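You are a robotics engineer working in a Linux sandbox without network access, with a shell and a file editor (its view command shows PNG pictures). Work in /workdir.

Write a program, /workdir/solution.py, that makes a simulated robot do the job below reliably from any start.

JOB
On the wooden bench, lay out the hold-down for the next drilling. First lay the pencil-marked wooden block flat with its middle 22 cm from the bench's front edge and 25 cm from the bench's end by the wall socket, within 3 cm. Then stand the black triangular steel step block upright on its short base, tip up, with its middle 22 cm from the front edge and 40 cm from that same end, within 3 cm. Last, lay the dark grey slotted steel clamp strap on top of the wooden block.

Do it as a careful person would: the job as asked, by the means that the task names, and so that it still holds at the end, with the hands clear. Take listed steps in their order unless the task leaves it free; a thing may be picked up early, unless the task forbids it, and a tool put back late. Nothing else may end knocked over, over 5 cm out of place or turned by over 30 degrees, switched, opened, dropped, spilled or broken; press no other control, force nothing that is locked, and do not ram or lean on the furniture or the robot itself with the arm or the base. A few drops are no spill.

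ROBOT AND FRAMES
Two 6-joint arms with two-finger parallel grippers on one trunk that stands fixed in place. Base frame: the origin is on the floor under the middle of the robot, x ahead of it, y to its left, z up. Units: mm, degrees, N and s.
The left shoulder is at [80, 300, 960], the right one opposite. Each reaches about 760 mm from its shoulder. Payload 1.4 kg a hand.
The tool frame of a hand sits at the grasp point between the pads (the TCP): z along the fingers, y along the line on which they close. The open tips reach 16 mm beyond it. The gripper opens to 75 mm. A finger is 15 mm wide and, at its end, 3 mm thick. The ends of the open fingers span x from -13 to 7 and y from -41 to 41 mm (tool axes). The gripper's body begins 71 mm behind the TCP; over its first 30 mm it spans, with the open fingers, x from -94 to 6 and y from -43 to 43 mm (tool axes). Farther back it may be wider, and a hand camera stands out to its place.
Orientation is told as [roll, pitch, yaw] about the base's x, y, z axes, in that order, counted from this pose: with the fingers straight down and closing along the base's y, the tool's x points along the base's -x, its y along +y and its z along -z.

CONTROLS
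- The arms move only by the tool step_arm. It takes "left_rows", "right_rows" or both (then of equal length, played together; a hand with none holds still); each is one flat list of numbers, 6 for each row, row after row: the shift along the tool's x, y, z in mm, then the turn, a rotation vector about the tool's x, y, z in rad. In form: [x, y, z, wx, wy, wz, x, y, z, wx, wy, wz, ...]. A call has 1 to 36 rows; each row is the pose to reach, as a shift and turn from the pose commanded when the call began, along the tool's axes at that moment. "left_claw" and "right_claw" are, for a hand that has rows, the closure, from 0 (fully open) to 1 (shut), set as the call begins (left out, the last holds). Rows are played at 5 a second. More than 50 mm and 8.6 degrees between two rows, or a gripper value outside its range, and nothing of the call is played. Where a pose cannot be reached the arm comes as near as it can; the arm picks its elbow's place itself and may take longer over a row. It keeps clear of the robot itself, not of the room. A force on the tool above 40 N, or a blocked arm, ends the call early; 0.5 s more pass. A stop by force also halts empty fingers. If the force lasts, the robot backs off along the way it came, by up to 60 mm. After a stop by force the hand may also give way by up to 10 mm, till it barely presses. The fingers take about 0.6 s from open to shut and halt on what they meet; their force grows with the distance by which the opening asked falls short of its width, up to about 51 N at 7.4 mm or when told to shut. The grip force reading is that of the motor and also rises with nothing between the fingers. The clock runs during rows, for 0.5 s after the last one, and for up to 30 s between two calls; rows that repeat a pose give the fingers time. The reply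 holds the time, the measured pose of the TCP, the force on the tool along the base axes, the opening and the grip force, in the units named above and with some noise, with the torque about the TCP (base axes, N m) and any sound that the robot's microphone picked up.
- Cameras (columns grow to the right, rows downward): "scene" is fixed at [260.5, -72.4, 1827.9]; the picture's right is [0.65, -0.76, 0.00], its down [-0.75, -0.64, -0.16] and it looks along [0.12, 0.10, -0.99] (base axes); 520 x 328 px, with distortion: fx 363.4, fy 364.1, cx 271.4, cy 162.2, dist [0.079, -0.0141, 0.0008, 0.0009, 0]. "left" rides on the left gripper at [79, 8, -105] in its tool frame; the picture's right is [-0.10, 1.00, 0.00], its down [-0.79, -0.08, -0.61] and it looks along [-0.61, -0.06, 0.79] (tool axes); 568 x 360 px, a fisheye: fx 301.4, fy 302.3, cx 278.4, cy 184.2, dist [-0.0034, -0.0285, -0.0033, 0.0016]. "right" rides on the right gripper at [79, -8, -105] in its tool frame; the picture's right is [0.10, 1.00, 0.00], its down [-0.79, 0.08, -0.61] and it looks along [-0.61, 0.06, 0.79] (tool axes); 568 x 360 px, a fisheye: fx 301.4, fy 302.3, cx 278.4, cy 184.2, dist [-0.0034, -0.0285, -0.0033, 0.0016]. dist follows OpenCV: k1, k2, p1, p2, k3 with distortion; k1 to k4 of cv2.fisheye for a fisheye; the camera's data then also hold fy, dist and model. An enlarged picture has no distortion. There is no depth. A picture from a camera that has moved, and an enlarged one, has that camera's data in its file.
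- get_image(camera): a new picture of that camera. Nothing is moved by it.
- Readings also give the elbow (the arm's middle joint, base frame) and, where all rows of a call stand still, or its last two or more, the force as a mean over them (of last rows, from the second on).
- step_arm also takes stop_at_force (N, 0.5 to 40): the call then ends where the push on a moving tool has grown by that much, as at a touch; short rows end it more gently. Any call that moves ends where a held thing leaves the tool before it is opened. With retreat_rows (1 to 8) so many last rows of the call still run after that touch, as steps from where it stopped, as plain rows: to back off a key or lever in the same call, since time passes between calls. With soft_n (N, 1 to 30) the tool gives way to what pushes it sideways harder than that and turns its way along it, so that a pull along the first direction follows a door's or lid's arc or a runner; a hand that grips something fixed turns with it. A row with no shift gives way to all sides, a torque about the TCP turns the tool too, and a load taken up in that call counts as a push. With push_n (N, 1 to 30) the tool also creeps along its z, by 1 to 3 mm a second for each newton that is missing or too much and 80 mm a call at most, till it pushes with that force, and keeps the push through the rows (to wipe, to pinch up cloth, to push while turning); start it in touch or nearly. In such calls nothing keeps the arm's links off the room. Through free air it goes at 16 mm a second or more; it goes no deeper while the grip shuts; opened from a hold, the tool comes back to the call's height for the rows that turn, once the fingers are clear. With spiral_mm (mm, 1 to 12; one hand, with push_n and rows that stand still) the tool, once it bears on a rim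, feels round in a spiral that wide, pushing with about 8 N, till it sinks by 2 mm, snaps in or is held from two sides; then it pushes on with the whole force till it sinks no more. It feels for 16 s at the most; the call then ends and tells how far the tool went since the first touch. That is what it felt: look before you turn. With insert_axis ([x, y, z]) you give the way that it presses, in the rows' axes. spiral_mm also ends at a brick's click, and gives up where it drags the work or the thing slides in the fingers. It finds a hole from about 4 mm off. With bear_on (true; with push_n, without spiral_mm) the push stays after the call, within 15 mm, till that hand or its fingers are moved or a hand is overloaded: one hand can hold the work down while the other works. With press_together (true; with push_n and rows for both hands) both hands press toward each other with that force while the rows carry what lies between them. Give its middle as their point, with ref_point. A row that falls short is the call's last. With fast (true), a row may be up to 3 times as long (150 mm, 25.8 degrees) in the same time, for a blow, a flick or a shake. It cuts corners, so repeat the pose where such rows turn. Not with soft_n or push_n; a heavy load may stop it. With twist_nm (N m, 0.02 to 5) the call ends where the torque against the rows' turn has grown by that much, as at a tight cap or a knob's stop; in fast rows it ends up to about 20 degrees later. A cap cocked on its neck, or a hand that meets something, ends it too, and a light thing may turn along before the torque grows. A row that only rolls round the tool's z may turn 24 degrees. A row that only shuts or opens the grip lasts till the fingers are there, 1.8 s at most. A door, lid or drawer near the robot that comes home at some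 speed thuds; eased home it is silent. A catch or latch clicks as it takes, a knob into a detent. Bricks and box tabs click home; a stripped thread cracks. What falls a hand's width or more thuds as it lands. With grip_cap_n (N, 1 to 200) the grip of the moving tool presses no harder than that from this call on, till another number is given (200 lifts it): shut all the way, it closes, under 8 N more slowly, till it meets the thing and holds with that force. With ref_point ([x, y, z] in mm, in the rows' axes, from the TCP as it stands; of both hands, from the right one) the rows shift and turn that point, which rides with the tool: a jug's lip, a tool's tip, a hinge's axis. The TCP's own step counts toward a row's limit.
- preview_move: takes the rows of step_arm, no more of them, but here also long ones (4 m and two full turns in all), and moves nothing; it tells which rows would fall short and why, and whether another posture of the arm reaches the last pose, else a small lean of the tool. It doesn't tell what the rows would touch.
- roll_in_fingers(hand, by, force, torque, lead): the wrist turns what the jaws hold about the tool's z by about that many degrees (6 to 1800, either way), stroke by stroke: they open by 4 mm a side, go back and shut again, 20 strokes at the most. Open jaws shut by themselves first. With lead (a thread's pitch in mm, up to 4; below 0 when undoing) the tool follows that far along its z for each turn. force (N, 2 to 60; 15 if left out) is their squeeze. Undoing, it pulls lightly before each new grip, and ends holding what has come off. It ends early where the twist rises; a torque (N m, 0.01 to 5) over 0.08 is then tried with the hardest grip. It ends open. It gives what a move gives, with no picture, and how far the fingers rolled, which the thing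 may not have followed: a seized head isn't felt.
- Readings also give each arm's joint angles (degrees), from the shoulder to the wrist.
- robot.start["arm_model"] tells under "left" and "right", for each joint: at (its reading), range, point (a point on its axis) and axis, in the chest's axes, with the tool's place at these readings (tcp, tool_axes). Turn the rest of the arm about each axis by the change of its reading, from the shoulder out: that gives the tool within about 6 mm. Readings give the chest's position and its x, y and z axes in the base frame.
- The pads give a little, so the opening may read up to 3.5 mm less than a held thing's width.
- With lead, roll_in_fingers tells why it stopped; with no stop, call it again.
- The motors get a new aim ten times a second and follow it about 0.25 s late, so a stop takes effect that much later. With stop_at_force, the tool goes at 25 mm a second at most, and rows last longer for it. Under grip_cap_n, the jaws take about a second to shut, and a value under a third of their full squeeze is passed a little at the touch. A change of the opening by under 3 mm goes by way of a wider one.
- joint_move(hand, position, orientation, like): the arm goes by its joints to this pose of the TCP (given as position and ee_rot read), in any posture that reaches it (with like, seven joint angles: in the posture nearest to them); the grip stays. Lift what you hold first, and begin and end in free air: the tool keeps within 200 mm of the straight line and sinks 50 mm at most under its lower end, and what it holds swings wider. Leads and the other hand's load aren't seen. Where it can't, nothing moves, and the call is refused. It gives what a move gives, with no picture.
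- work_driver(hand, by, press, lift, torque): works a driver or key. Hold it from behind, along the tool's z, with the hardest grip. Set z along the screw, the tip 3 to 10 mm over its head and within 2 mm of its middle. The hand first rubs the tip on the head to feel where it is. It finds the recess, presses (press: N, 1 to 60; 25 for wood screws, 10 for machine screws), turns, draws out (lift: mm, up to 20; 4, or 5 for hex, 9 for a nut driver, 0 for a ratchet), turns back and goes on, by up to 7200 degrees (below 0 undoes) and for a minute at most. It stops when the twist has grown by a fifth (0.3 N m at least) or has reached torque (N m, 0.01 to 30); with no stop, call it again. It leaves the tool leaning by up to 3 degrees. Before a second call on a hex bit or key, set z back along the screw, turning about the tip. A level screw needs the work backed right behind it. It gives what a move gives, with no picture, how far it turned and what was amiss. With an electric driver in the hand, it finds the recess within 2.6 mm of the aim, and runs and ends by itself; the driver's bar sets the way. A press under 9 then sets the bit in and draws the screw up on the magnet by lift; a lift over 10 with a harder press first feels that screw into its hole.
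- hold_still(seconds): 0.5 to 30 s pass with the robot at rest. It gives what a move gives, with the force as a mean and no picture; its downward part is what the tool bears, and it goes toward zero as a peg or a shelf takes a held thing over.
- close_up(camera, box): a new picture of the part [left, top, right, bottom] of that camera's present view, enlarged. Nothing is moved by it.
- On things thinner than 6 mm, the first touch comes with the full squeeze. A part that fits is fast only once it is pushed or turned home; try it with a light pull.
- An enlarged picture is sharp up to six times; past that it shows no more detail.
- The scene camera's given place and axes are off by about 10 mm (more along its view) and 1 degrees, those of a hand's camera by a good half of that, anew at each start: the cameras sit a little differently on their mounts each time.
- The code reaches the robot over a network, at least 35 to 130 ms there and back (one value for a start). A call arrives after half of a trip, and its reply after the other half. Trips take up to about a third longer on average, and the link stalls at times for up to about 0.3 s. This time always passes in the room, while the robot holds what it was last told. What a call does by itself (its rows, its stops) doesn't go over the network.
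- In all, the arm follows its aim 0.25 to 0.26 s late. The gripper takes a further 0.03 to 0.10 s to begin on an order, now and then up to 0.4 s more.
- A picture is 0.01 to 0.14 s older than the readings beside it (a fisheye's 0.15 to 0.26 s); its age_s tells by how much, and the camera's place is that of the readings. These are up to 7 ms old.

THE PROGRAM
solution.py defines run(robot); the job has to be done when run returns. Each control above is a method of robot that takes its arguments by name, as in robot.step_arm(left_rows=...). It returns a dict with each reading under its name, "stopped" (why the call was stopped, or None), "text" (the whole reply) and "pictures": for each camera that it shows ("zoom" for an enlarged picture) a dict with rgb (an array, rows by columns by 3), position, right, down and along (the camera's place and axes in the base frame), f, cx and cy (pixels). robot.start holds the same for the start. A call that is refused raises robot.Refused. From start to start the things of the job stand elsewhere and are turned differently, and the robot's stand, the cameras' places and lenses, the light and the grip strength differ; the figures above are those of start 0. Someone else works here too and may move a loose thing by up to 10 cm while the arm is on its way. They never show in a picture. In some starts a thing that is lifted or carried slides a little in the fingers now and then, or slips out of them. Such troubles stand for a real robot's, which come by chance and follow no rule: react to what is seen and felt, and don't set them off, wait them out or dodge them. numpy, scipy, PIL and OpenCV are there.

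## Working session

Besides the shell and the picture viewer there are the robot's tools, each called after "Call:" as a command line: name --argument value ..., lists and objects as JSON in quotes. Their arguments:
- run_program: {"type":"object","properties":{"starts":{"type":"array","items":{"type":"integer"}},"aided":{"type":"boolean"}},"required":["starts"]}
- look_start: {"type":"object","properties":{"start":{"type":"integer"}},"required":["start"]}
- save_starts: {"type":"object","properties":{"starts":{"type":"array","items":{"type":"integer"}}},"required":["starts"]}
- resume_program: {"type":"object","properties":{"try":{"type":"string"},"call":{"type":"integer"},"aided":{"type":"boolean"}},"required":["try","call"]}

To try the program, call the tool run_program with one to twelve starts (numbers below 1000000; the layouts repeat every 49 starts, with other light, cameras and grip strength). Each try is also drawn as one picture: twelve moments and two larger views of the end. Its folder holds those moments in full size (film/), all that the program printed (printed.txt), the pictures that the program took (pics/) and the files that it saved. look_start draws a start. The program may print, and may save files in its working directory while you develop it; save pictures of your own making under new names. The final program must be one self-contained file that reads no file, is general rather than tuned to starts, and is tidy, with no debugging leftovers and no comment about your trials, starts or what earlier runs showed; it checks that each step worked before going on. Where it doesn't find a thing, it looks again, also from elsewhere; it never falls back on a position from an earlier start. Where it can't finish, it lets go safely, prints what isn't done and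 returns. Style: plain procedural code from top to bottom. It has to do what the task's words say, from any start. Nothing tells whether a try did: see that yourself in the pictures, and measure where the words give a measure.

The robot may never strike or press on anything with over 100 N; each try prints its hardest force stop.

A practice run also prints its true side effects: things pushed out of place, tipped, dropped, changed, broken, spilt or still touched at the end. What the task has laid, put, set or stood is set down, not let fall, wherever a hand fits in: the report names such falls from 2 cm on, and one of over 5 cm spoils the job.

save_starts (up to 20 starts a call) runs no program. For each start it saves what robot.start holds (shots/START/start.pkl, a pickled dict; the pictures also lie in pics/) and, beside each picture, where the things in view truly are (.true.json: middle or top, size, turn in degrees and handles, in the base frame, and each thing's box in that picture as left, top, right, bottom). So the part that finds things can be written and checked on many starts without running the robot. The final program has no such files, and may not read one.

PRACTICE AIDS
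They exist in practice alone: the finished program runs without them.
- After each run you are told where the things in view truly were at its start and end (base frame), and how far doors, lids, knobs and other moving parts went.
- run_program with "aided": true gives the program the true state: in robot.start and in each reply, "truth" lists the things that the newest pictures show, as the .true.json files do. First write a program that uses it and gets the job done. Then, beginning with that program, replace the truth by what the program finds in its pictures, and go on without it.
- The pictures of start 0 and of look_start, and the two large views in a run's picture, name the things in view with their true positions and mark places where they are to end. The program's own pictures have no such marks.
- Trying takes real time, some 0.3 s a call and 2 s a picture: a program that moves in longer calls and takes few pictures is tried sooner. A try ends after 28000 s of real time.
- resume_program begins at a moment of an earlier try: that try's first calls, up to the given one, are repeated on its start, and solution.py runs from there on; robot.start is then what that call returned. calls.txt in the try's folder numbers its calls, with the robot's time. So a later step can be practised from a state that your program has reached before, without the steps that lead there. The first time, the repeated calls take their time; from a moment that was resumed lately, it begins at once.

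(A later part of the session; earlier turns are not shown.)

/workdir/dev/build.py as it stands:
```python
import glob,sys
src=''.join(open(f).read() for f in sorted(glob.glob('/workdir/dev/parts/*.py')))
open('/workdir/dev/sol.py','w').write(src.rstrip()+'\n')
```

```bash
cd /workdir/dev; cat parts/60_plan.py parts/70_job.py
```

```text
# ---------------------------------------------------------------- planning

SHORT_OF_GOAL = (0, 6, 12, 17)                   # how far a thing may be put short of its goal
RELAY_COST = 7.0


def is_upright(pose):
    return pose[2, 0] > 0.95


def grip_width(name, pose):
    """The thing's narrower level axis, along which the fingers close, and its size there."""
    sizes = np.where(abs(pose[2, :3]) < 0.3, np.ptp(SHAPES[name].corners, axis=0), np.inf)
    return pose[:3, sizes.argmin()], sizes.min()


def combinations(*choices):
    return (values.ravel() for values in np.meshgrid(*choices))


def tip_depth(tilt):
    """How far the fingertips reach below the TCP."""
    return 16 * np.cos(np.radians(tilt)) + 6.5 * abs(np.sin(np.radians(tilt)))


def as_grips(name, pose, tools, costs, opening):
    """From tool poses about a level frame under the thing's centre of mass, and from either end
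    of it: those that keep off bench and thing, in the thing's own frame, and their costs."""
    above = apply(tools, hand_points()[len(finger_points(OPEN)) * 2:])[..., 2].min(-1)
    costs = np.tile(np.where(above > 8, costs + np.maximum(22 - above, 0) ** 2 / 60, np.inf), 2)
    level = (shift(*mass_point(name, pose)[:2], underside(name, pose))
             @ turn("z", heading(grip_width(name, pose)[0]) + np.array([[90], [-90]])))
    grips = (inverse(pose) @ level @ tools).reshape(-1, 4, 4)
    usable = np.isfinite(costs) & (gap(apply(grips, hand_points(opening)), {name: np.eye(4)}) > 5)
    return grips[usable], costs[usable], opening


def grips_on(name, pose):
    """Grips that hold the thing by its flat sides, their costs, and the opening to come with."""
    if name == STEP:
        back, tilt, height = combinations((2, 10), np.arange(-30, 61, 5), (48, 56))
        costs = (back / 10) ** 2 + (height - 48) / 16
    else:
        back, tilt = combinations(np.arange(5, 66 if name == WOOD else 51, 7.5), np.arange(-35, 51, 5))
        height = 3 + tip_depth(tilt)
        costs = ((back - 5) / (35 if name == WOOD else 14)) ** 2
    tools = aimed((np.where(tilt < 0, back, -back), 0, height), 0, tilt)
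    return as_grips(name, pose, tools, costs + ((tilt - 25) / 40) ** 2,
                    min(OPEN, grip_width(name, pose)[1] + 30))


def slanting_grips(name, pose):
    """Shallow grips at a slant to the thing, which are good enough to drag it."""
    back, tilt, slant = combinations(np.arange(-10, 51, 10), np.arange(20, 56, 4), np.arange(-50, 51, 10))
    tools = shift(-back, 0, 0) @ turn("z", slant) @ aimed((-6, 0, 8 + tip_depth(tilt)), 0, tilt)
    return as_grips(name, pose, tools, (back / 25) ** 2 + (slant / 20) ** 2, OPEN)


def on_wood(name, pose):
    return name == STRAP and underside(name, pose) > TOP + 9


def obstacles(job, name, pose):
    """The things that a hand must keep off while it holds this one at the pose."""
    return all_but(job.places, name, WOOD if on_wood(name, pose) else None)


def tool_costs(hand, tools, opening, others):
    """Costs of tool poses: high near the joints' limits or other things, endless beyond."""
    room = joint_room(joints_to(hand, tools))
    costs = np.where(room > 2, np.maximum(10 - room, 0) ** 2 / 16, np.inf)
    near = np.zeros(room.shape, bool)
    for pose in others.values():
        near |= length(tools[..., :2, 3] - pose[:2, 3], axis=-1) < 260
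    near = np.argwhere(near & (room > 2))
    for first in range(0, len(near), 2000):
        batch = tuple(near[first:first + 2000].T)
        free = gap(apply(tools[batch], hand_points(opening)), others)
        costs[batch] += np.where(free > 4, np.maximum(20 - free, 0) ** 2 / 60, np.inf)
    return costs


def spun(pose, place, yaw):
    """The resting thing, turned by yaw and with its middle over the place."""
    return (shift(place[..., 0], place[..., 1], 0) @ turn("z", yaw)
            @ shift(-pose[0, 3], -pose[1, 3], 0) @ pose)


def crowding(name, poses, others):
    free = gap(apply(poses, SHAPES[name].outline), others)
    return np.where(free > 10, np.maximum(35 - free, 0) ** 2 / 150, np.inf)


def goal_poses(job, name, pose):
    """The poses at which the thing counts as put in its place, and their costs."""
    if name == STRAP:
        wood = job.places[WOOD]
        along, off = combinations(np.arange(-24, 25, 8), np.arange(0, 360, 5))
        places = (wood @ shift(along, 0, 0))[:, :2, 3]
        poses = spun(pose, places, heading(wood[:3, 0]) - heading(pose[:3, 0]) + off)
        poses = shift(0, 0, TOP + 18 - underside(name, pose)) @ poses
        costs = (along / 14) ** 2 + (wrapped(2 * off) / 2 / 8) ** 2
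        return poses, costs + crowding(name, poses, obstacles(job, name, poses[0]))
    goal = bench_point(job.bench, *GOALS[name])
    short, toward, yaw = combinations(SHORT_OF_GOAL, (120, 150, 180, 210, 240), np.arange(0, 360, 6))
    poses = spun(pose, goal + short[:, None] * turn("z", toward)[:, :2, 0], yaw)
    costs = (short / 6) ** 2 + crowding(name, poses, all_but(job.places, name))
    if name == WOOD:
        # Pointing between the shoulders, the block takes the strap lengthwise from either hand.
        costs += (wrapped(2 * (heading(poses[:, :3, 0]) - heading(goal - (60, 0)) - 10)) / 50) ** 2
    once = (short > 0) | (toward == 180)
    return poses[once], costs[once]


def spare_poses(job, name, pose):
    """Poses on free parts of the bench where the thing can wait, and their costs."""
    depth, along, yaw = combinations(np.arange(80, 201, 40), np.arange(80, 601, 40), np.arange(0, 360, 15))
    poses = spun(shift(0, 0, TOP - underside(name, pose)) @ pose,
                 bench_point(job.bench, depth, along), yaw)
    outline = apply(poses, SHAPES[name].outline)
    cells = np.moveaxis(outline[..., :2] - MAP_CORNER, -1, 0)
    costs = (length(poses[:, :2, 3] - pose[:2, 3], axis=1) / 150
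             + crowding(name, poses, all_but(job.places, name))
             + 6 * (map_coordinates(job.free_radius, cells, order=0).min(1) < 8))
    for other in all_but(GOALS, name):
        nearest = length(outline[..., :2] - bench_point(job.bench, *GOALS[other]), axis=-1).min(1)
        costs += np.maximum(100 - nearest, 0) / 5 * (not in_place(job, other))
    return poses[costs < 20], costs[costs < 20]


def onward_costs(job, name, pose, spares):
    """What it costs to take the thing from each spare pose to its goal in one go."""
    grips, grip_costs, opening = grips_on(name, pose)
    goals, goal_costs = goal_poses(job, name, pose)
    others, best = all_but(job.places, name), np.full(len(spares), np.inf)
    for hand in job.hands.values():
        placing = tool_costs(hand, goals[:, None] @ grips, opening, obstacles(job, name, goals[0]))
        ending = grip_costs + (placing + goal_costs[:, None]).min(0)
        good = np.argsort(ending)[:40]
        best = np.minimum(best, (tool_costs(hand, spares[:, None] @ grips[good], opening, others)
                                 + ending[good]).min(1))
    return best


def carry_path(job, hand, name, start, end, grip, opening, lifted):
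    """The thing's poses on a low way from over the start to over the end, or None."""
    others, part = all_but(job.places, name), np.linspace(0, 1, 25)
    way = end[:2, 3] - start[:2, 3]
    yaw = heading((end @ inverse(start))[:3, 0])
    floors = [underside(name, start), underside(name, end)]
    points = np.vstack([SHAPES[name].outline, apply(grip, hand_points(opening))])
    for height in (max(floors) + 20, TOP + 44) if lifted else (TOP,):
        for bow in (0, 50, -50, 100, -100, 150, -150):
            places = (start[:2, 3] + part[:, None] * way
                      + bow * np.sin(np.pi * part)[:, None] * unit(way[::-1] * (-1, 1)))
            poses = shift(0, 0, height - floors[0]) @ spun(start, places, yaw * part)
            depth, along = on_bench(job.bench, places)
            free = gap(apply(poses, points), others)
            if (joint_room(joints_to(hand, poses @ grip)).min() > 0.5
                    and free.min() >= min(14, free[0] - 1, free[-1] - 1)
                    and depth.min() >= min(40, depth[0]) and along.min() >= min(40, along[0])
                    and depth.max() <= max(260, depth[0])):
                return poses
    return None


def over_tool(tool, back, up):
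    """The tool pose drawn back along the bench, away from where it points, and lifted."""
    return shift(*(-back * unit(tool[:3, 2] * (1, 1, 0)) + (0, 0, up))) @ tool


def best_move(job, name, start, grips, grip_costs, targets, target_costs, opening, lifted):
    """The cheapest way to carry the thing to one of the targets, or None.

    grip_costs holds, for each hand, the cost of taking the thing with each grip.
    """
    others, sides, totals = obstacles(job, name, targets[0]), list(job.hands), []
    best = np.argsort(target_costs)[:700]
    targets, target_costs = targets[best], target_costs[best]
    for side in sides:
        good = np.isfinite(grip_costs[side])
        total = np.full((len(targets), len(grips)), np.inf)
        total[:, good] = (tool_costs(job.hands[side], targets[:, None] @ grips[good], opening, others)
                          + grip_costs[side][good] + target_costs[:, None])
        totals.append(total)
    totals = np.array(totals)
    for index in np.argsort(totals, None)[:300]:
        side, target, grip = np.unravel_index(index, totals.shape)
        if not np.isfinite(totals[side, target, grip]):
            break
        hand = job.hands[sides[side]]
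        path = carry_path(job, hand, name, start, targets[target], grips[grip], opening, lifted)
        if path is not None:
            return SimpleNamespace(name=name, hand=hand, choice=grip, grip=grips[grip], path=path,
                                   end=targets[target], opening=opening, lifted=lifted,
                                   cost=totals[side, target, grip], pinch=None)
    return None


def taking_costs(job, name, tools, opening):
    """For each hand, what it costs to come down to each tool pose."""
    above = np.array([over_tool(tool, 15, 45) for tool in tools])
    others = obstacles(job, name, job.places[name])
    return {side: np.maximum(*(tool_costs(hand, poses, opening, others)
                               for poses in (tools, above)))
            for side, hand in job.hands.items()}


def plan_carry(job, name, targets, target_costs, lifted=True):
    pose = job.places[name]
    grips, costs, opening = (grips_on if lifted else slanting_grips)(name, pose)
    costs = {side: costs + taking
             for side, taking in taking_costs(job, name, pose @ grips, opening).items()}
    return best_move(job, name, pose, grips, costs, targets, target_costs, opening, lifted)


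def plan_relay(job, name, later, lifted=True):
    """To a spare place from which the thing can go to its goal once the bench is as in later."""
    pose = job.places[name]
    spares, costs = spare_poses(job, name, pose)
    unmoved = length(apply(spares, SHAPES[name].corners) - apply(pose, SHAPES[name].corners),
                     axis=-1).max(1) < 45
    costs += RELAY_COST + onward_costs(later, name, pose, spares)
    return plan_carry(job, name, spares, np.where(unmoved, np.inf, costs), lifted)


def plan_to_goal(job, name):
    """Straight to the goal, or to a spare place from which that goes much better."""
    direct = plan_carry(job, name, *goal_poses(job, name, job.places[name]))
    if direct and (direct.cost < RELAY_COST + 2 or job.moves[name] > 1):
        return direct
    return min(filter(None, (direct, plan_relay(job, name, job))), key=lambda move: move.cost,
               default=None)


def with_step_stood(job):
    """The job as it will be when the step block stands in its place."""
    stood = resting(STEP, UPRIGHT, *bench_point(job.bench, *GOALS[STEP]), heading(job.bench[:3, 1]))
    return SimpleNamespace(**dict(vars(job), places={**job.places, STEP: stood}))


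def tipped_up(pose, parts):
    """The lying step block's poses as it tips up about the lower edge of its base."""
    base = apply(pose, SHAPES[STEP].corners[SHAPES[STEP].corners[:, 0] < 0])
    hinge = base[base[:, 2] < base[:, 2].min() + 3].mean(0)
    axis = unit(np.cross(pose[:3, 0], (0, 0, 1)))
    angle = np.degrees(np.arccos(pose[2, 0]))
    return np.array([nudged(shift(*hinge), np.r_[0, 0, 0, axis * angle * part]) @ shift(*-hinge) @ pose
                     for part in parts])


PINCH, FINGERTIP = np.array([20.0, -18.0, 0.0]), np.array([1.0, 0.0, 14.0])


def pinch_path(pose, pointing, tilt):
    """Tool poses that pinch the lying step block near its tip and raise that till it hangs."""
    pinch = apply(pose, PINCH[None])[0]
    own = apply(inverse(pose), np.r_[pinch[:2], min(pinch[2], TOP + 9)][None])
    tips = apply(tipped_up(pose, np.linspace(0, 1, 10)), own)[:, 0]
    return aimed(tips.T, heading(pose[:3, 0]) + pointing, tilt) @ shift(*-FINGERTIP)


def plan_standing_up(job, with_goal):
    pose, opening = job.places[STEP], 55.0
    upright = tipped_up(pose, [1.0])[0]
    options = [(pointing, tilt) for pointing in (180, 0) for tilt in range(0, 45, 5)]
    paths = np.array([pinch_path(pose, *option) for option in options])
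    costs = np.array([((tilt - 30) / 20) ** 2 for _, tilt in options])
    others = all_but(job.places, STEP)
    costs = {side: costs + taking + tool_costs(job.hands[side], paths, 20, others).max(1)
             for side, taking in taking_costs(job, STEP, paths[:, 0], opening).items()}
    spares, spare_costs = spare_poses(job, STEP, upright)
    spare_costs += length(spares[:, :2, 3] - upright[:2, 3], axis=1) / 60
    if with_goal:
        spare_costs += np.minimum(onward_costs(job, STEP, upright, spares), 60)
    move = best_move(job, STEP, upright, inverse(upright) @ paths[:, -1], costs, spares, spare_costs,
                     opening, True)
    if move:
        move.pinch = options[move.choice]
    return move


# ---------------------------------------------------------------- handling the things

def look_before_taking(job, hand, name, tool):
    """Look at the thing from close by; it must still be where it was."""
    for back, up, less_tilt in ((50, 75, 8), (50, 75, 0), (25, 70, 0), (15, 50, 0)):
        joints = joints_to(hand, over_tool(tool, back, up) @ turn("y", less_tilt))
        if joint_room(joints) > 2:
            break
    travel(job, hand, joints)
    view, _ = look(job, hand)
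    match, pose = fit_resting(view, name, job.places[name])
    if match < FOUND[name] - 0.15 or length(pose[:3, 3] - job.places[name][:3, 3]) > 15:
        raise Trouble(f"the {name} is no longer where it was")
    job.places[name] = pose


def take(job, hand, name, tool, opening, widths, force=200):
    """Come down to the tool pose and shut the fingers; the opening must end between widths."""
    glide(job, hand, over_tool(tool, 15, 45), 20, opening=opening)
    glide(job, hand, over_tool(tool, 0, 25), 12)
    settle(job, hand, 3)
    glide(job, hand, tool, 8)
    if length(off_aim(hand)) > 9:
        raise Trouble(f"the fingers met something on the way to the {name}")
    settle(job, hand, 2)
    set_opening(job, hand, 0, grip_cap_n=force)
    if not widths[0] < hand.width < widths[1]:
        raise Trouble(f"the fingers did not get hold of the {name}")
    hand.holds = name


def check_hold(hand, least):
    if hand.width < least:
        name, hand.holds = hand.holds, None
        raise Trouble(f"the {name} slipped out of the fingers")


def set_down(job, hand, tool):
    """Lower the held thing to where the tool has this pose, let the bench take its weight and
    feel that it does."""
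    glide(job, hand, shift(0, 0, 4) @ tool, 6)
    hand.bias = np.zeros(6)
    for depth in (8, 16, 24, 32):
        glide(job, hand, shift(0, 0, -depth) @ tool, 3, load=0.0)
        if off_aim(hand)[2] > 5:
            break
    hand.holds = None


def let_go(job, hand, opening):
    """Open, and draw the hand up and back."""
    set_opening(job, hand, opening, grip_cap_n=200)
    hand.load = 0.0
    tool = believed(hand)
    glide(job, hand, over_tool(tool, 10, 30), 10)
    glide(job, hand, over_tool(tool, 35, 70), 20, opening=OPEN)


def carry_and_put(job, move, least_width):
    hand, name = move.hand, move.name
    glide(job, hand, move.path[0] @ move.grip, 8, load=SHAPES[name].weight * move.lifted)
    settle(job, hand, 5)
    check_hold(hand, least_width)
    job.places[name] = move.end
    follow(job, hand, joints_to(hand, move.path @ move.grip), 18)
    settle(job, hand, 3)
    check_hold(hand, least_width)
    set_down(job, hand, move.end @ move.grip)
    let_go(job, hand, move.opening)


def carry(job, move):
    hand, name = move.hand, move.name
    look_before_taking(job, hand, name, job.places[name] @ move.grip)
    _, width = grip_width(name, job.places[name])
    take(job, hand, name, job.places[name] @ move.grip, move.opening, 
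         (width - 6, width + 4 if move.lifted else OPEN - 5))
    hand.load_point = mass_point(name, inverse(move.grip))
    carry_and_put(job, move, width - 8)


def stand_up(job, move):
    """Pinch the step block near its tip and raise it; it swings upright by its own weight."""
    hand = move.hand
    look_before_taking(job, hand, STEP, pinch_path(job.places[STEP], *move.pinch)[0])
    tools = pinch_path(job.places[STEP], *move.pinch)
    on_its_side = abs(job.places[STEP][2, 2]) > 0.7
    take(job, hand, STEP, tools[0], move.opening, (12, 30), 200 if on_its_side else 18)
    hand.load_point = FINGERTIP
    follow(job, hand, joints_to(hand, tools[:2]), 5, load=SHAPES[STEP].weight / 2)
    follow(job, hand, joints_to(hand, shift(0, 0, np.linspace(0, 10, 8)) @ tools[2:]), 10,
           load=SHAPES[STEP].weight)
    carry_and_put(job, move, 6)


def withdraw(job):
    """After trouble: put down what a hand still holds, open it and take it away."""
    for hand in job.hands.values():
        if hand.holds and hand.width > 3:
            set_down(job, hand, shift(0, 0, -25) @ believed(hand))
        hand.holds = None
        if hand.width < OPEN - 3 or believed(hand)[2, 3] < TOP + 70:
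            let_go(job, hand, min(OPEN, max(hand.width + 30, 55)))
        park(job, hand)


# ---------------------------------------------------------------- the job

def in_place(job, name):
    if name not in job.places:
        return False
    pose = job.places[name]
    if name == STRAP:
        return WOOD in job.places and room_on_wood(job.places[WOOD], pose) > 12
    return (length(pose[:2, 3] - bench_point(job.bench, *GOALS[name])) < 23
            and (name == WOOD or is_upright(pose)))


def plan_aside(job, name):
    if name == STEP and not is_upright(job.places[name]):
        return plan_standing_up(job, with_goal=False)
    return plan_carry(job, name, *spare_poses(job, name, job.places[name]))


def next_move(job, name):
    """The move that brings the thing a stage nearer to its goal, or makes way for it."""
    if name not in job.places:
        raise Trouble(f"the {name} is not to be found")
    strap = job.places.get(STRAP)
    if name == WOOD and strap is not None and on_wood(STRAP, strap):
        return plan_aside(job, STRAP)
    if name == STEP and strap is not None and not job.moves[STRAP]:
        later = with_step_stood(job)
        if not plan_to_goal(later, STRAP):      # fetch it while there is room to do so
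            move = plan_relay(job, STRAP, later) or plan_relay(job, STRAP, later, lifted=False)
            if move:
                return move
    if name == STEP and not is_upright(job.places[name]):
        move = plan_standing_up(job, with_goal=True)
    else:
        move = plan_to_goal(job, name) or name != STEP and plan_relay(job, name, job, lifted=False)
    goal = bench_point(job.bench, *GOALS[WOOD if name == STRAP else name])
    for other in sorted(all_but(job.places, name), key=lambda n: length(job.places[n][:2, 3] - goal)):
        if not move and not in_place(job, other):
            move = plan_aside(job, other)
    return move


def work_on(job, name):
    move = next_move(job, name)
    if not move:
        raise Trouble(f"the arms have no way to bring the {name} to its place")
    (stand_up if move.pinch else carry)(job, move)
    job.moves[move.name] += 1


def not_done(job):
    return [name for name in (WOOD, STEP, STRAP) if not in_place(job, name)]


def run(robot):
    job = SimpleNamespace(
        robot=robot, hands={side: new_hand(robot.start, side) for side in SIDE},
        scene=as_view(robot.start["pictures"]["scene"]), scene_lift=0.0,
        bench=None, grain=None, free_radius=None, places={}, moves=dict.fromkeys(SHAPES, 0))
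    for hand in job.hands.values():
        leave_start(job, hand)
    get_bearings(job)
    for _ in range(12):
        if not not_done(job):
            break
        try:
            work_on(job, not_done(job)[0])
        except Trouble as trouble:
            print("Trouble:", trouble)
            withdraw(job)
        survey(job)
    print("Not done:", not_done(job))
```

```bash
cd /workdir/dev; cat parts/25_bench.py parts/30_things.py parts/35_hand_cam.py; cat dv.py
```

```text
# ---------------------------------------------------------------- the bench

# The bench is a pose whose origin is its front corner by the wall socket, the left one as seen
# from the front; x runs into the bench, and y along the front edge, away from the bench.
WORK_DEPTH = 360                                 # how far into the bench things are looked for


def on_bench(bench, points):
    """The distances of points from the front edge and from the socket's end."""
    offset = np.asarray(points)[..., :2] - bench[:2, 3]
    return offset @ bench[:2, 0], -offset @ bench[:2, 1]


def bench_point(bench, depth, along):
    return (bench @ shift(depth, -along, 0))[..., :2, 3]


def bench_middle(top):
    """A point well inside the bench top, and the heading across its grain, away from the robot."""
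    score = np.where(top["seen"], blur(brightness(top["rgb"]) + warmth(top["rgb"]), 6), -1)
    inner = cv2.erode(score, np.ones((31, 31)))
    wood = inner > np.percentile(inner[top["seen"]], 75)
    light = blur(np.log(top["rgb"][..., 2] + 10), 1.5)
    wide = inner > np.median(inner[wood]) - 0.2
    slope = (np.gradient(light, axis=0) + 1j * np.gradient(light, axis=1))[wide]
    capped = slope / np.maximum(abs(slope), np.percentile(abs(slope), 90) + 1e-6)
    return (np.median(np.argwhere(wood), 0) + MAP_CORNER,
            np.degrees(np.angle((capped ** 2).sum())) / 2)


def find_rim(view, inside, outward, reach, sideways, shortest, beyond):
    """The first long, straight rim of the bench top on the way from a point inside toward the
    heading outward; what lies the given distance beyond it must not be bench either.

    Gives a point on the rim and the heading across it, or None.
    """
    smooth = blur(view["rgb"], 1)
    images = brightness(smooth), 2 * warmth(smooth)
    out, side = np.meshgrid(np.arange(float(reach)), np.arange(*sideways, 4.0), indexing="ij")
    angles, lengths, sharpness, middles = outward + np.arange(-4.5, 4.6, 0.25), [], [], []
    for angle in angles:
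        points = apply(shift(*inside, TOP) @ turn("z", angle), np.stack([out, side, 0 * out], -1))
        pixels = project(view, points)
        seen = shows(view, pixels, 3)
        strips = np.array([resample(image, pixels) for image in images])
        near, far = ((strips[:, :-beyond] - strips[:, gap:reach - beyond + gap]).max(0)
                     for gap in (4, beyond))
        on_rim = (near > 0.08) & (far > 0.08) & seen[:-beyond] & seen[beyond:]
        lengths.append(4 * on_rim.sum(1))
        sharpness.append((np.minimum(near, 0.6) * on_rim).sum(1))
        middles.append((side[0] * on_rim).sum(1) / np.maximum(on_rim.sum(1), 1))
    long_enough = np.array(lengths) >= max(shortest, 0.65 * np.max(lengths))
    if not long_enough.any():
        return None
    first = np.flatnonzero(long_enough.any(0))[0]
    sharpness = (np.array(sharpness) * long_enough)[:, :first + 14]
    best, row = np.unravel_index(sharpness.argmax(), sharpness.shape)
    frame = shift(*inside, TOP) @ turn("z", angles[best])
    return (frame @ (row + 2, middles[best][row], 0, 1))[:2], angles[best]


def find_front(top):
    """The front rim, as the pose of a bench whose end is not known yet."""
    middle, inward = bench_middle(top)
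    start = middle + 60 * turn("z", inward)[:2, 0]
    rim = find_rim(top, start, inward + 180, 520, (-450, 450), 280, 5)
    if rim is None:
        raise Trouble("the bench's front edge is not to be seen")
    return shift(*rim[0], TOP) @ turn("z", rim[1] + 180)


def find_corner(view, front, start, reach):
    """The bench's pose, if its end shows within reach from the start along the front rim."""
    rim = find_rim(view, bench_point(front, 0, start), heading(front[:3, 1]), reach,
                   (-400, -10), 150, 45)
    if rim is None:
        return None
    normal = turn("z", rim[1])[:2, 0]
    return front @ shift(0, normal @ (rim[0] - front[:2, 3]) / (normal @ front[:2, 1]), 0)


# ---------------------------------------------------------------- finding the things

def solid(points, mass, weight, rests, pencil=(), slot=()):
    """A convex thing: corners about its middle, centre of mass, weight, the ways in which it
    can rest (the usual one first), and the lines on its face."""
    hull = ConvexHull(np.array(points, float))
    edges = [(hull.points[np.intersect1d(hull.simplices[i], hull.simplices[j])],
              hull.equations[[i, j], :3])
             for i, beside in enumerate(hull.neighbors) for j in beside
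             if i < j and hull.equations[i, :3] @ hull.equations[j, :3] < 0.9999]
    outline = np.vstack([np.linspace(*ends, int(length(ends[1] - ends[0]) / 12) + 2)
                         for ends, _ in edges])
    return SimpleNamespace(corners=hull.points, faces=np.unique(hull.equations.round(4), axis=0),
                           edges=edges, outline=outline, mass=np.array(mass, float),
                           weight=weight, rests=rests, pencil=pencil, slot=slot)


FLAT, FLIPPED, ON_EDGE, ON_OTHER_EDGE = (turn("x", angle) for angle in (0, 180, 90, -90))
UPRIGHT, ON_SLOPE = turn("y", -90), turn("x", -90) @ turn("z", 30)
SHAPES = {
    WOOD: solid([(x, y, z) for x in (-75, 75) for y in (-25, 25) for z in (-9, 9)],
                (0, 0, 0), 0.7, [FLAT, FLIPPED],
                pencil=[(-42, 2.4, 44, -1.6), (-36, -11, -36, 13), (0, -12, 0, 12),
                        (36, -13, 36, 11), (10, 8.5, 25, -11), (9.5, -10.5, 27, 7.5)]),
    STEP: solid([(x, y, z) for x, y in ((-42, -28), (42, -28), (42, -19.5), (-42, 29))
                 for z in (-12.5, 12.5)],
                (-10, -8.5, 0), 5.3, [FLAT, FLIPPED, UPRIGHT, ON_EDGE, ON_SLOPE]),
    STRAP: solid([(x, side * y, z) for side in (-1, 1) for x, y, z in (
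                     (-72, 13.5, 10), (-72, 13.5, 5), (-60, 13.5, -10), (52, 13.5, -10),
                     (72, 6, -10), (72, 6, 0), (52, 13.5, 8), (46, 13.5, 10))],
                 (-5, 0, 0), 3.9, [FLAT, FLIPPED, ON_EDGE, ON_OTHER_EDGE],
                 slot=[(-35, 3), (-29, 7), (36, 7), (42, 3), (42, -3), (36, -7), (-29, -7),
                       (-35, -3)]),
}


def resting(name, rest, x, y, yaw, floor=TOP):
    """The pose of a thing that rests in the given way with its middle over x, y."""
    height = floor - apply(rest, SHAPES[name].corners)[:, 2].min()
    return shift(x, y, height) @ turn("z", yaw) @ rest


def visible_edges(name, pose, eye):
    """The edges that show from the eye, in the thing's own frame.

    Each is (start, end, a direction to its darker side or None for a dark line, weight).
    """
    shape, eye = SHAPES[name], apply(inverse(pose), eye[None])[0]
    edges = []
    for (start, end), normals in shape.edges:
        facing = normals @ (eye - start) > 0
        if name == WOOD:
            if (facing & (normals @ pose[2, :3] > 0.7)).any():
                edges.append((start, end, normals[np.argmin(normals @ pose[2, :3])], 1.0))
        elif facing[0] != facing[1]:
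            edges.append((start, end, shape.mass - start, 1.0))
    z = shape.corners[:, 2].max() * np.sign(eye[2])
    if abs(eye[1]) < 0.55 * abs(eye[2]) and abs(eye[0]) < 2 * abs(eye[2]):
        for a, b in zip(shape.slot, shape.slot[1:] + shape.slot[:1]):
            start, end = np.r_[a, z], np.r_[b, z]
            into_metal = np.cross((0, 0, 1), end - start)
            if into_metal @ (eye - start) > 0:
                edges.append((start, end, into_metal, 0.7))
    if eye[2] > z > 0:
        edges += [(np.r_[x0, y0, z], np.r_[x1, y1, z], None, 0.7) for x0, y0, x1, y1 in shape.pencil]
    return edges


def probes(name, pose, eye, reach, spacing):
    """Pairs of points astride the thing's edges, a dark and a bright one, in its own frame."""
    own_eye = apply(inverse(pose), eye[None])[0]
    dark, bright, weights = [], [], []
    for start, end, darker, weight in visible_edges(name, pose, eye):
        ray = unit(start - own_eye)
        span = length(np.cross(end - start, ray))
        count = int(span / spacing) + 1
        points = start + (end - start) * ((np.arange(count) + 0.5) / count)[:, None]
        across = unit(np.cross(end - start, ray)) * reach
        if darker is None:
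            pairs = [(points, points + 1.5 * across), (points, points - 1.5 * across)]
        else:
            across *= np.sign(across @ darker)
            pairs = [(points + across, points - across)]
        for darker_points, brighter_points in pairs:
            dark.append(darker_points)
            bright.append(brighter_points)
            weights.append(np.full(count, weight * span / count))
    return np.vstack(dark), np.vstack(bright), np.concatenate(weights)


def contrast_image(view, name, sigma):
    """The picture in grey, scaled so that a clear edge of the thing is a step of 1.

    Steel is darker and less warm than the bench; the block's top is brighter than its rim.
    """
    rgb = blur(view["rgb"], max(sigma, 0.6))
    return brightness(rgb) / 0.1 if name == WOOD else woodiness(rgb) / 0.25


def edge_match(view, light, pose, pairs):
    """How well the picture shows the thing's edges at the pose (up to 1), and what share of
    them lies in the picture."""
    dark, bright, weights = pairs
    pixels = project(view, apply(pose, np.vstack([dark, bright])))
    values = map_coordinates(light, pixels.T[::-1], order=1, mode="nearest").reshape(2, -1)
    usable = weights * shows(view, pixels, 0).reshape(2, -1).all(0)
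    contrast = np.tanh(values[1] - values[0])
    return usable @ contrast / max(usable.sum(), 0.5 * weights.sum()), usable.sum() / weights.sum()


def fit_pose(view, name, pose_of, start, steps):
    """Fit the numbers that pose_of turns into a pose; gives the match and that pose."""
    eye, values = view["pose"][:3, 3], np.array(start, float)
    pixel = length(pose_of(values)[:3, 3] - eye) / view["f"]
    for reach in (3.0, 1.3):
        reach = max(reach, 1.2 * pixel)
        light = contrast_image(view, name, 0.4 * reach / pixel)
        pairs = probes(name, pose_of(values), eye, reach, 3)
        simplex = values + np.vstack([np.zeros(len(steps)), np.diag(steps)]) * reach / 3
        best = minimize(lambda v: -edge_match(view, light, pose_of(v), pairs)[0], values,
                        method="Nelder-Mead",
                        options={"initial_simplex": simplex, "xatol": 0.05, "fatol": 1e-3})
        values = best.x
    return -best.fun, pose_of(values)


def fit_resting(view, name, pose):
    """Fit place and turn of a thing that rests at about the pose."""
    return fit_pose(view, name, lambda v: nudged(pose, np.r_[v[:2], 0, 0, 0, v[2]]),
                    np.zeros(3), (3, 3, 3))


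def scan(view, bench, name, rest, middle, half, floor, spacing):
    """Match the thing at every turn and place within half (x, y) of the middle.

    Gives the best poses, each at a place of its own.
    """
    eye, level = view["pose"][:3, 3], resting(name, rest, 0, 0, 0, floor)[2, 3]
    inner, margin = (np.asarray(half) / spacing).astype(int), int(130 / spacing)
    grid = plane_grid(middle - (inner + margin) * spacing, 2 * (inner + margin) + 1, spacing, level)
    pixel = length(np.r_[middle, level] - eye) / view["f"]
    light = resample(contrast_image(view, name, 0.5 * spacing / pixel), project(view, grid))
    rows, columns = 2 * inner + 1
    best, best_yaw = np.full((rows, columns), -1.0), np.zeros((rows, columns))
    for yaw in range(0, 360, 4):
        pose = resting(name, rest, *middle, yaw, floor)
        dark, bright, weights = probes(name, pose, eye, 1.4 * spacing, 10)
        cells = [np.clip(np.rint((onto_plane(eye, apply(pose, points), level) - middle) / spacing)
                         + margin, 0, 2 * margin).astype(int) for points in (dark, bright)]
        total = np.zeros((rows, columns), np.float32)
        for (i, j), (k, m), weight in zip(*cells, np.float32(weights / weights.sum())):
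            total += weight * np.clip(light[k:k + rows, m:m + columns]
                                      - light[i:i + rows, j:j + columns], -1, 1)
        best_yaw[total > best] = yaw
        best = np.maximum(best, total)
    depth, _ = on_bench(bench, grid[margin:-margin, margin:-margin])
    peaks = np.argwhere((best == cv2.dilate(best, np.ones((int(30 / spacing),) * 2)))
                        & (depth > -10) & (depth < WORK_DEPTH))
    peaks = sorted(peaks, key=lambda peak: -best[tuple(peak)])[:5]
    return [resting(name, rest, *(middle + (peak - inner) * spacing), best_yaw[tuple(peak)], floor)
            for peak in peaks]


def mass_point(name, pose):
    return apply(pose, SHAPES[name].mass[None])[..., 0, :]


def underside(name, pose):
    return apply(pose, SHAPES[name].corners)[..., 2].min(-1)


def room_on_wood(wood, strap):
    """How far the strap's centre of mass lies inside the rim of the block's top."""
    x, y, _ = apply(inverse(wood), mass_point(STRAP, strap)[None])[0]
    return min(75 - abs(x), 25 - abs(y))


def gap(points, places):
    """The least distance from each set of points to the things (below 0: inside one)."""
    least = np.full(points.shape[:-2], np.inf)
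    for name, pose in places.items():
        faces = (SHAPES[name].faces @ inverse(pose)).astype(np.float32)
        distance = points.astype(np.float32) @ faces[:, :3].T + faces[:, 3]
        least = np.minimum(least, distance.max(-1).min(-1))
    return least


def all_but(places, *names):
    return {name: pose for name, pose in places.items() if name not in names}


# ---------------------------------------------------------------- where a hand truly is

# The outline of an open finger as the hand's camera sees it (tool frame), around the metal.
FINGER_OUTLINE = np.array([(6.5, 60, -46), (6.5, 44.5, -12), (6.5, 40, 16), (6.5, 37.5, 16),
                           (-4, 37.5, 16), (-39, 37.5, -32)])


def fit_mount(view, mount):
    """The camera's pose in the tool frame, shifted till the open fingers fit; and the match."""
    dark, bright = [], []
    for side in (1, -1):
        outline = FINGER_OUTLINE * (1, side, 1)
        for start, end in zip(outline, outline[1:]):
            count = int(4 + length(end - start) / 5)
            points = start + (end - start) * ((np.arange(count) + 0.5) / count)[:, None]
            across = side * unit(np.cross(end - start, start - mount[:3, 3]))
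            dark.append(points + across)
            bright.append(points - across)
    dark, bright = np.vstack(dark), np.vstack(bright)
    best = np.zeros(3)
    for spacing, count in ((2.5, 8), (1.0, 3), (0.3, 4)):
        widen = (bright - dark) * max(spacing - 1, 0) / 2
        steps = spacing * np.arange(-count, count + 1)
        shifts = best + np.stack(np.meshgrid(steps, steps, steps), -1).reshape(-1, 1, 3)
        light = brightness(blur(view["rgb"], max(spacing, 0.7)))
        inner, outer = (resample(light, project(dict(view, pose=mount), points - shifts))
                        for points in (dark - widen, bright + widen))
        match = np.tanh((outer - inner) / 0.5).mean(1)
        best = shifts[match.argmax(), 0]
    return match.max(), shift(*best) @ mount


def without(view, outlines):
    """The view with what lies within each set of pixels marked as not seen."""
    seen = view.get("seen", np.ones(view["rgb"].shape[:2], bool)).astype(np.uint8)
    for pixels in outlines:
        cv2.fillConvexPoly(seen, cv2.convexHull(pixels.astype(np.int32)), 0)
    return dict(view, seen=seen > 0)


def without_things(view, places, margin=6):
    return without(view, [project(view, apply(pose, SHAPES[name].outline
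                                              + margin * np.sign(SHAPES[name].outline)))
                          for name, pose in places.items()])


def without_fingers(view, mount, opening):
    finger = np.vstack([finger_points(opening - 3), finger_points(opening + 3) + (0, 0, 2)])
    return without(view, [project(dict(view, pose=mount), finger * (1, side, 1))
                          for side in (1, -1)])


def grain(rgb, seen):
    """The fine pattern of the bare wood, evened out, and where there is bare wood."""
    score = woodiness(blur(rgb, 1.5))
    bare = seen & (score > np.percentile(score[seen], 75) - 0.7)
    bare = cv2.erode(bare.astype(np.float32), np.ones((5, 5)))
    light = np.log(rgb @ np.float32([0, 0.3, 0.7]) + 8)

    def mean(image, sigma):
        return blur(image * bare, sigma) / (blur(bare, sigma) + 1e-3)

    fine = (mean(light, 1) - mean(light, 4)) * bare
    strength = np.sqrt(mean(fine ** 2, 6))
    return fine / (strength + 0.5 * strength.sum() / (bare.sum() + 1) + 1e-4), bare


def matched_patches(map_grain, view, half, search, stride):
    """Rows of (x, y) of a patch of bench by the view's pose and (x, y) of it in the top view."""
    grid = plane_grid(MAP_CORNER, MAP_SHAPE)
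    rays = grid - view["pose"][:3, 3]
    pixels = project(view, grid)
    sharp = (rays ** 2).sum(-1) < 3 * view["f"] * (view["pose"][2, 3] - TOP)
    seen = shows(view, pixels, 2) & sharp & (unit(rays) @ view["pose"][:3, 2] > 0.45)
    if not seen.any():
        return np.zeros((0, 4))
    pattern, bare = grain(resample(blur(view["rgb"], 0.7), pixels), seen)
    padded, size = np.pad(map_grain, search), 2 * half + 1
    cover = cv2.blur(bare, (size, size))[half:-half:stride, half:-half:stride]
    matches = []
    for i, j in stride * np.argwhere(cover > 0.8):
        score = cv2.matchTemplate(padded[i:i + size + 2 * search, j:j + size + 2 * search],
                                  pattern[i:i + size, j:j + size], cv2.TM_CCORR_NORMED)
        a, b = np.unravel_index(score.argmax(), score.shape)
        if 0 < min(a, b) and max(a, b) < 2 * search:
            fine = [0.5 * (s[0] - s[2]) / (s[0] + s[2] - 2 * s[1] - 1e-9)
                    for s in (score[a - 1:a + 2, b], score[a, b - 1:b + 2])]
            here = MAP_CORNER + (i + half, j + half)
            matches.append(np.r_[here, here + (a - search, b - search) + fine])
    return np.array(matches).reshape(-1, 4)


def locate_camera(map_grain, view):
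    """The true pose of a hand's camera, from the grain in its picture; None if it fits nowhere."""
    guess = pose = view["pose"]
    for half, search, stride, slack in ((20, 55, 12, 3), (16, 12, 10, 2), (14, 4, 10, 1.5)):
        matches = matched_patches(map_grain, dict(view, pose=pose), half, search, stride)
        if len(matches) < 15:
            return None
        _, agree = cv2.findHomography(matches[:, :2], matches[:, 2:], cv2.RANSAC, slack,
                                      maxIters=20000, confidence=0.999)
        good = matches[agree.ravel() > 0]
        own = apply(inverse(pose), np.c_[good[:, :2], np.full(len(good), TOP)])

        def misses(change):
            trial = nudged(guess, change)
            return np.r_[(onto_plane(trial[:3, 3], apply(trial, own)) - good[:, 2:]).ravel(),
                         change / (20, 20, 10, 4, 4, 4)]

        fit = least_squares(misses, difference(pose, guess), loss="soft_l1")
        pose = nudged(guess, fit.x)
    fitting = (length(fit.fun[:-6].reshape(-1, 2), axis=1) < slack).sum()
    return pose if fitting >= max(25, 0.4 * len(matches)) else None


import pickle,glob,time,json,os
exec(open('/workdir/dev/build.py').read())
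from sol import *
np.set_printoptions(suppress=True,linewidth=200,precision=2)
def load(run): return dict(pickle.load(open(f'/workdir/runs/{run}/log.pkl','rb')))
RUNS=['007_start%d'%i for i in (5,8,11,12,23,25,35,45)]
TN={WOOD:'wooden block',STEP:'steel step block',STRAP:'steel clamp strap'}
def tiles(L): return [as_view(x['pictures']['zoom']) for k,x in L.items() if k.startswith('tile')]
def draw(view,things,s=1):
    im=cv2.resize(np.clip(view['rgb'],0,255).astype(np.uint8)[...,::-1].copy(),None,fx=s,fy=s,interpolation=cv2.INTER_CUBIC)
    for name,pose in things:
        for a,b,_,_ in visible_edges(name,pose,view['pose'][:3,3]):
            uv=project(view,apply(pose,np.linspace(a,b,8)))
            cv2.polylines(im,[((uv*s+(s-1)/2)*16).astype(np.int32)],False,(0,0,255),1,cv2.LINE_AA,4)
    return im
```

Call:
run_program --starts '[0]' --aided true

```text
start 0: the program ran to its end; ended at 146 s after 73 calls; force stops 0; side effects: none; picture: runs/011_start0/film.png
truly, at the start (base frame, mm): wooden block middle [464.0, 173.0, 909.0], turned 0.0 degrees; side bench top top [693.0, -450.0, 900.0], turned -90.0 degrees; steel step block middle [428.0, -37.0, 913.0], turned -176.0 degrees; steel clamp strap middle [415.0, -151.0, 910.0], turned -118.0 degrees; left side bench drawer middle [566.0, -121.0, 778.0], slid to 0.0 (shut 0.0, open 415.0); microfibre cloth middle [570.0, -508.0, 903.0], its own corners [[451.0, -642.0, 903.0], [694.0, -629.0, 904.0], [684.0, -383.0, 903.0], [440.0, -395.0, 904.0]], 100% lying open; spare cap screw middle [468.0, -690.0, 916.0], turned 0.0 degrees
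truly, at the end (base frame, mm): wooden block middle [587.0, 48.0, 909.0], turned 7.0 degrees; side bench top top [693.0, -450.0, 900.0], turned -90.0 degrees; steel step block middle [484.0, -52.0, 913.0], turned -118.0 degrees; steel clamp strap middle [415.0, -151.0, 910.0], turned -118.0 degrees; spare cap screw middle [468.0, -690.0, 916.0], turned 0.0 degrees
truly, parts that move: left side bench drawer slides from 0 (shut) to 415 (open) mm: 0 at the start, 0 to 0 on the way, 0 at the end; pack two catch turns from 0 (shut) to 9 (open) degrees: -0 at the start, -0 to -0 on the way, -0 at the end; g clamp screw turns from 5000 (shut) to 0 (open) degrees: -0 at the start, -0 to -0 on the way, -0 at the end; g clamp pad slides from -25 (shut) to 42 (open) mm: -0 at the start, -0 to -0 on the way, -0 at the end
```

```bash
cd /workdir/runs/011_start0; cat out.txt; cat mv.txt
```

```text
#19 look l True m0.98 [-0.1 -0.3 -0.3 -1.8 -0.7  1. ]
#23 look r True m0.95 [-0.1 -0.2 -0.3 -2.5  0.   1.3]
#24 bench [388.5 303.8] -1.5 lift -22
#24 PLACES strp 46,449 z0 y-30 r0 | wood 96,125 z0 y-1 r0 | step 60,335 z0 y-178 r0
#24 MOVE left wood 220,250 z0 y5 r0 c1 t40  h20 0s
#27 look l True m0.98 [-0.2 -0.3 -0.2 -2.1 -0.7  0.8]
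#32 took w 49.3 [ 0.3  0.3 -1.4] T[464.0, 173.0, 909.0] y0.0 t0 [900.0, 919.0]
#35 over w 49.3 [-0.5  0.7  1. ] T[587.0, 49.0, 928.0] y7.0 t0 [919.0, 938.0]
#38 down w 49.3 [ 0.2 -0.4  9.5] T[587.0, 48.0, 910.0] y7.0 t0 [900.0, 920.0]
#48 PLACES strp 46,449 z0 y-30 r0 | wood 219,250 z0 y5 r0 | step 60,335 z0 y-178 r0
#48 MOVE right step 120,360 z0 y62 r2 c1 t35 pinch h20 2s
#51 look r True m0.97 [-0.6 -0.1 -0.4 -2.   0.7  0.3]
#56 took w 24.7 [-0.6  0.1  0.8] T[429.0, -36.0, 913.0] y-88.0 t90 [900.0, 925.0]
#62 over w 24.7 [ 0.1 -0.9 -0.3] T[494.0, -46.0, 984.0] y-141.0 t90 [971.0, 997.0]
#68 down w 24.7 [ -9.8  -7.6 -14.3] T[484.0, -54.0, 916.0] y-145.0 t87 [900.0, 932.0]
Traceback (most recent call last):
  File "solution.py", line 1498, in run
    try: _run(_Proxy(robot))
         ~~~~^^^^^^^^^^^^^^^
  File "solution.py", line 1448, in run
    survey(job)
    ~~~~~~^^^^^
  File "solution.py", line 1475, in g
    t=_time.process_time();r=f(*a,**k)
                             ~^^^^^^^^
  File "solution.py", line 938, in survey
    park(job, hand)
    ~~~~^^^^^^^^^^^
  File "solution.py", line 780, in park
    travel(job, hand, joints)
    ~~~~~~^^^^^^^^^^^^^^^^^^^
  File "solution.py", line 774, in travel
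    raise Trouble(f"the {hand.side} hand did not get to its place")
<run_path>.Trouble: the right hand did not get to its place
   #1 1s l n3 [281.4 300.2 887.2] off [ 0.5 -0.1  0.2] dq [-0.  -0.1  0.  -0.1 -0.   0.1] w 75.1 L0.0 
   #2 3s l n8 [ 264.8  300.3 1010.1] off [-1.6  0.1  0.1] dq [ 0.  -0.1  0.1  0.3  0.  -0.1] w 75.1 L0.0 
   #3 8s l n21 [ 141.9  482.7 1019.8] off [ 0.6  0.  -0.2] dq [ 0.2 -0.1  0.2 -0.2 -0.3 -0.4] w 75.1 L0.0 
   JM  [141.9, 482.1, 1019.4] [ 141.3  482.7 1020. ]
   #5 10s r n3 [ 277.9 -301.8  883.7] off [-0.4  0.2 -0.5] dq [ 0.  -0.2  0.3 -0.3  0.   0. ] w 75.1 L0.0 
   #6 12s r n8 [ 261.8 -301.7 1009.5] off [-1.1  0.1 -0.5] dq [ 0.   0.2  0.   0.3 -0.   0. ] w 75.1 L0.0 
   #7 17s r n21 [ 141.8 -482.8 1019.6] off [ 0.5 -0.1 -0.4] dq [-0.1 -0.1  0.2 -0.3  0.2  0. ] w 75.1 L0.0 
   JM  [141.8, -482.3, 1019.7] [ 141.3 -482.7 1020. ]
   fit clamp strap 0.97 strp 46,35 z0 y-30 r0
   fit wooden block 0.80 wood 98,-296 z0 y-1 r0
   fit step block 0.99 step 62,-81 z0 y-178 r0
   fit clamp strap 0.97 strp 46,30 z0 y-30 r0
   fit wooden block 0.93 wood 96,-294 z0 y-1 r0
   fit step block 0.97 step 60,-84 z0 y-178 r0
   #17 29s l n26 [ 456.8  156.8 1050.4] off [-0.9 -1.4  0.4] dq [-0.  -0.1  0.   0.1 -0.4 -0.2] w 75.1 L0.0 
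>> look l True m0.98 [-0.1 -0.3 -0.3 -1.8 -0.7  1. ]
   #20 38s l n26 [ 155.8  495.1 1019.7] off [ 0.5 -2.2 -1. ] dq [-0.1  0.1  0.2  0.3 -0.2 -0.4] w 75.1 L0.0 
   #21 43s r n25 [ 449.  -178.2 1050.8] off [-0.1  1.2  0.8] dq [-0.1  0.2 -0.6  0.4  0.5  0.2] w 75.1 L0.0 
>> look r True m0.95 [-0.1 -0.2 -0.3 -2.5  0.   1.3]
   #24 52s r n26 [ 140.2 -486.2 1015.5] off [-0.7  2.  -0.7] dq [-0.3 -0.1  0.3  0.3  0.4  0.1] w 75.1 L0.0 
>> bench [388.5 303.8] -1.5 lift -22
>> PLACES strp 46,449 z0 y-30 r0 | wood 96,125 z0 y-1 r0 | step 60,335 z0 y-178 r0
>> MOVE left wood 220,250 z0 y5 r0 c1 t40  h20 0s
   #25 57s l n24 [411.9 177.8 995.1] off [ 0.7 -0.1  0.6] dq [-0.1 -0.1  0.1 -0.3  0.2  0.1] w 75.1 L0.0 
>> look l True m0.98 [-0.2 -0.3 -0.2 -2.1 -0.7  0.8]
   #28 61s l n5 [447.3 177.1 963.7] off [ 0.2  0.1 -0.7] dq [ 0.   0.1 -0.   0.   0.   0. ] w 75.1 L0.0 
   #29 63s l n5 [461.2 177.  943.5] off [-0.9  0.4 -1. ] dq [ 0.1 -0.1  0.2 -0.  -0.2  0.2] w 75.1 L0.0 
   #30 64s l n6 [462.7 176.9 919.6] off [0.5 0.3 0.1] dq [ 0.1  0.  -0.  -0.1 -0.2  0.3] w 75.1 L0.0 
   #31 66s l n5 [462.5 176.9 918. ] off [ 0.3  0.3 -1.4] dq [ 0.1  0.2  0.1 -0.3 -0.2  0.2] w 49.3 L0.0 
>> took w 49.3 [ 0.3  0.3 -1.4] T[464.0, 173.0, 909.0] y0.0 t0 [900.0, 919.0]
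   #33 68s l n5 [460.8 178.  935.7] off [-0.6  1.3 -3.6] dq [ 0.2  0.5 -0.   0.2 -0.2  0.1] w 49.3 L0.7 
   #34 72s l n17 [581.5  47.3 940.4] off [-0.5  0.7  1. ] dq [ 0.1 -0.  -0.2  0.4 -0.3  0.1] w 49.3 L0.7 
>> over w 49.3 [-0.5  0.7  1. ] T[587.0, 49.0, 928.0] y7.0 t0 [919.0, 938.0]
   #36 74s l n6 [581.   46.8 923.1] off [-1.   0.2 -0.3] dq [-0.1 -0.   0.   0.3  0.1 -0.1] w 49.3 L0.7 
   #37 76s l n8 [582.1  46.3 921.1] off [ 0.2 -0.4  9.5] dq [-0.1 -1.1  0.1  0.   0.2 -0. ] w 49.3 L0.0 
>> down w 49.3 [ 0.2 -0.4  9.5] T[587.0, 48.0, 910.0] y7.0 t0 [900.0, 920.0]
   #39 78s l n5 [582.   45.9 921.2] off [ 0.2 -0.8  9.6] dq [-0.1 -1.2  0.3 -0.2  0.2 -0. ] w 75.1 L0.0 
   #40 80s l n8 [572.   45.3 944.5] off [-0.2  0.2 -6.6] dq [ 0.1  1.1 -0.9  0.8 -0.3 -0.1] w 75.1 L0.0 
   #41 82s l n5 [546.8  43.7 986.1] off [-0.4  0.3 -5. ] dq [-0.   0.5  0.1  0.1  0.1  0.1] w 75.1 L0.0 
   #42 89s l n35 [ 155.9  498.8 1019.5] off [ 0.5 -1.6 -1.2] dq [-0.1 -0.   0.3  0.  -0.2 -0. ] w 75.1 L0.0 
   fit clamp strap 0.97 strp 46,449 z0 y-30 r0
   fit wooden block 0.93 wood 219,250 z0 y5 r0
   fit step block 0.98 step 60,335 z0 y-178 r0
>> PLACES strp 46,449 z0 y-30 r0 | wood 219,250 z0 y5 r0 | step 60,335 z0 y-178 r0
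>> MOVE right step 120,360 z0 y62 r2 c1 t35 pinch h20 2s
   #49 99s r n30 [363.7 -15.9 999.4] off [1.6 1.6 3.1] dq [ 0.  -0.4 -0.  -0.5 -0.1  0. ] w 75.1 L0.0 
>> look r True m0.97 [-0.6 -0.1 -0.4 -2.   0.7  0.3]
   #52 103s r n6 [396.3 -16.4 965.1] off [-0.3  0.2 -0.9] dq [ 0.1  0.2 -0.1  0.1 -0.1  0.2] w 55.1 L0.0 
   #53 105s r n5 [411.2 -15.9 947.7] off [-0.3 -0.   1.6] dq [-0.1 -0.2 -0.1  0.2  0.3  0. ] w 55.1 L0.0 
   #54 107s r n6 [411.1 -15.5 922.1] off [-0.4  0.4  1. ] dq [-0.  -0.3  0.2 -0.1  0.3 -0. ] w 55.1 L0.0 
   #55 108s r n5 [410.9 -15.8 921.9] off [-0.6  0.1  0.8] dq [ 0.1 -0.3  0.2 -0.1 -0.1  0.2] w 24.7 L0.0 
>> took w 24.7 [-0.6  0.1  0.8] T[429.0, -36.0, 913.0] y-88.0 t90 [900.0, 925.0]
   #57 110s r n5 [408.1 -18.6 925. ] off [-6.  -3.1 -6.4] dq [-0.   0.2  0.6  0.9  0.7  0.2] w 24.7 L2.6 
   #58 114s r n16 [477.6 -13.7 982.3] off [-4.9 -1.7 -1.6] dq [ 0.1 -0.3  0.4  0.9  0.4  0.1] w 24.7 L5.3 
   #59 115s r n3 [478.9 -13.5 993.8] off [-4.2 -1.2 -0.1] dq [-0.  -0.1 -0.1  1.2  0.6  0.2] w 24.7 L5.3 
   #60 122s r n33 [472.7 -63.7 991.8] off [-5.5 -3.6 -1.9] dq [ 0.1 -0.4  0.6  1.  -0.8  0.6] w 24.7 L5.3 
   #61 123s r n2 [478.3 -61.2 993.7] off [ 0.1 -0.9 -0.3] dq [-0.1  0.1 -0.2  0.3 -0.1 -0. ] w 24.7 L5.3 
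>> over w 24.7 [ 0.1 -0.9 -0.3] T[494.0, -46.0, 984.0] y-141.0 t90 [971.0, 997.0]
   #63 125s r n6 [477.5 -61.4 975.2] off [-0.7 -1.1 -2.7] dq [-0.1  0.3 -0.1  0.4  0.  -0.2] w 24.7 L5.3 
   #64 127s r n8 [464.5 -69.6 948.5] off [-14.   -9.7 -16.6] dq [-0.1  0.7  1.5  2.6 -0.7 -0.1] w 24.7 L0.0 
   #65 129s r n6 [463.9 -69.3 941.6] off [-14.6  -9.4 -15.5] dq [-0.   0.6  1.3  2.8 -0.7 -0.1] w 24.7 L0.0 
   #66 131s r n6 [463.8 -69.8 930.8] off [-14.7  -9.9 -18.2] dq [-0.   1.1  1.   3.1 -0.9 -0.1] w 24.7 L0.0 
   #67 133s r n6 [468.6 -67.6 927. ] off [ -9.8  -7.6 -14.3] dq [-0.   1.   0.7  2.1 -0.8 -0.1] w 24.7 L0.0 
>> down w 24.7 [ -9.8  -7.6 -14.3] T[484.0, -54.0, 916.0] y-145.0 t87 [900.0, 932.0]
   #69 134s r n5 [467.8 -67.8 926.6] off [-10.6  -7.8 -14.6] dq [ 0.   1.   0.7  2.4 -0.9 -0.2] w 54.5 L0.0 
   #70 136s r n6 [463.5 -76.5 959.8] off [-0.1  0.2  3.7] dq [ 0.5  3.5 -7.   6.8 -1.4  0.5] w 54.5 L0.0 
   #71 138s r n5 [455.2 -97.1 995.6] off [ 2.   2.3 -0.3] dq [ 0.7  5.3 -8.5  7.2 -1.3  0.5] w 74.5 L0.0 
   #72 145s r n36 [ 139.3 -471.  1055.3] off [ 1.3  8.5 36.3] dq [ 4.4 -0.8 -7.9  7.3 -4.6  4. ] w 74.5 L0.0 
   #73 146s r n2 [ 138.6 -471.9 1052.2] off [ 0.7  7.7 33.4] dq [ 4.1  0.  -7.8  7.4 -4.5  4.1] w 74.5 L0.0 
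```

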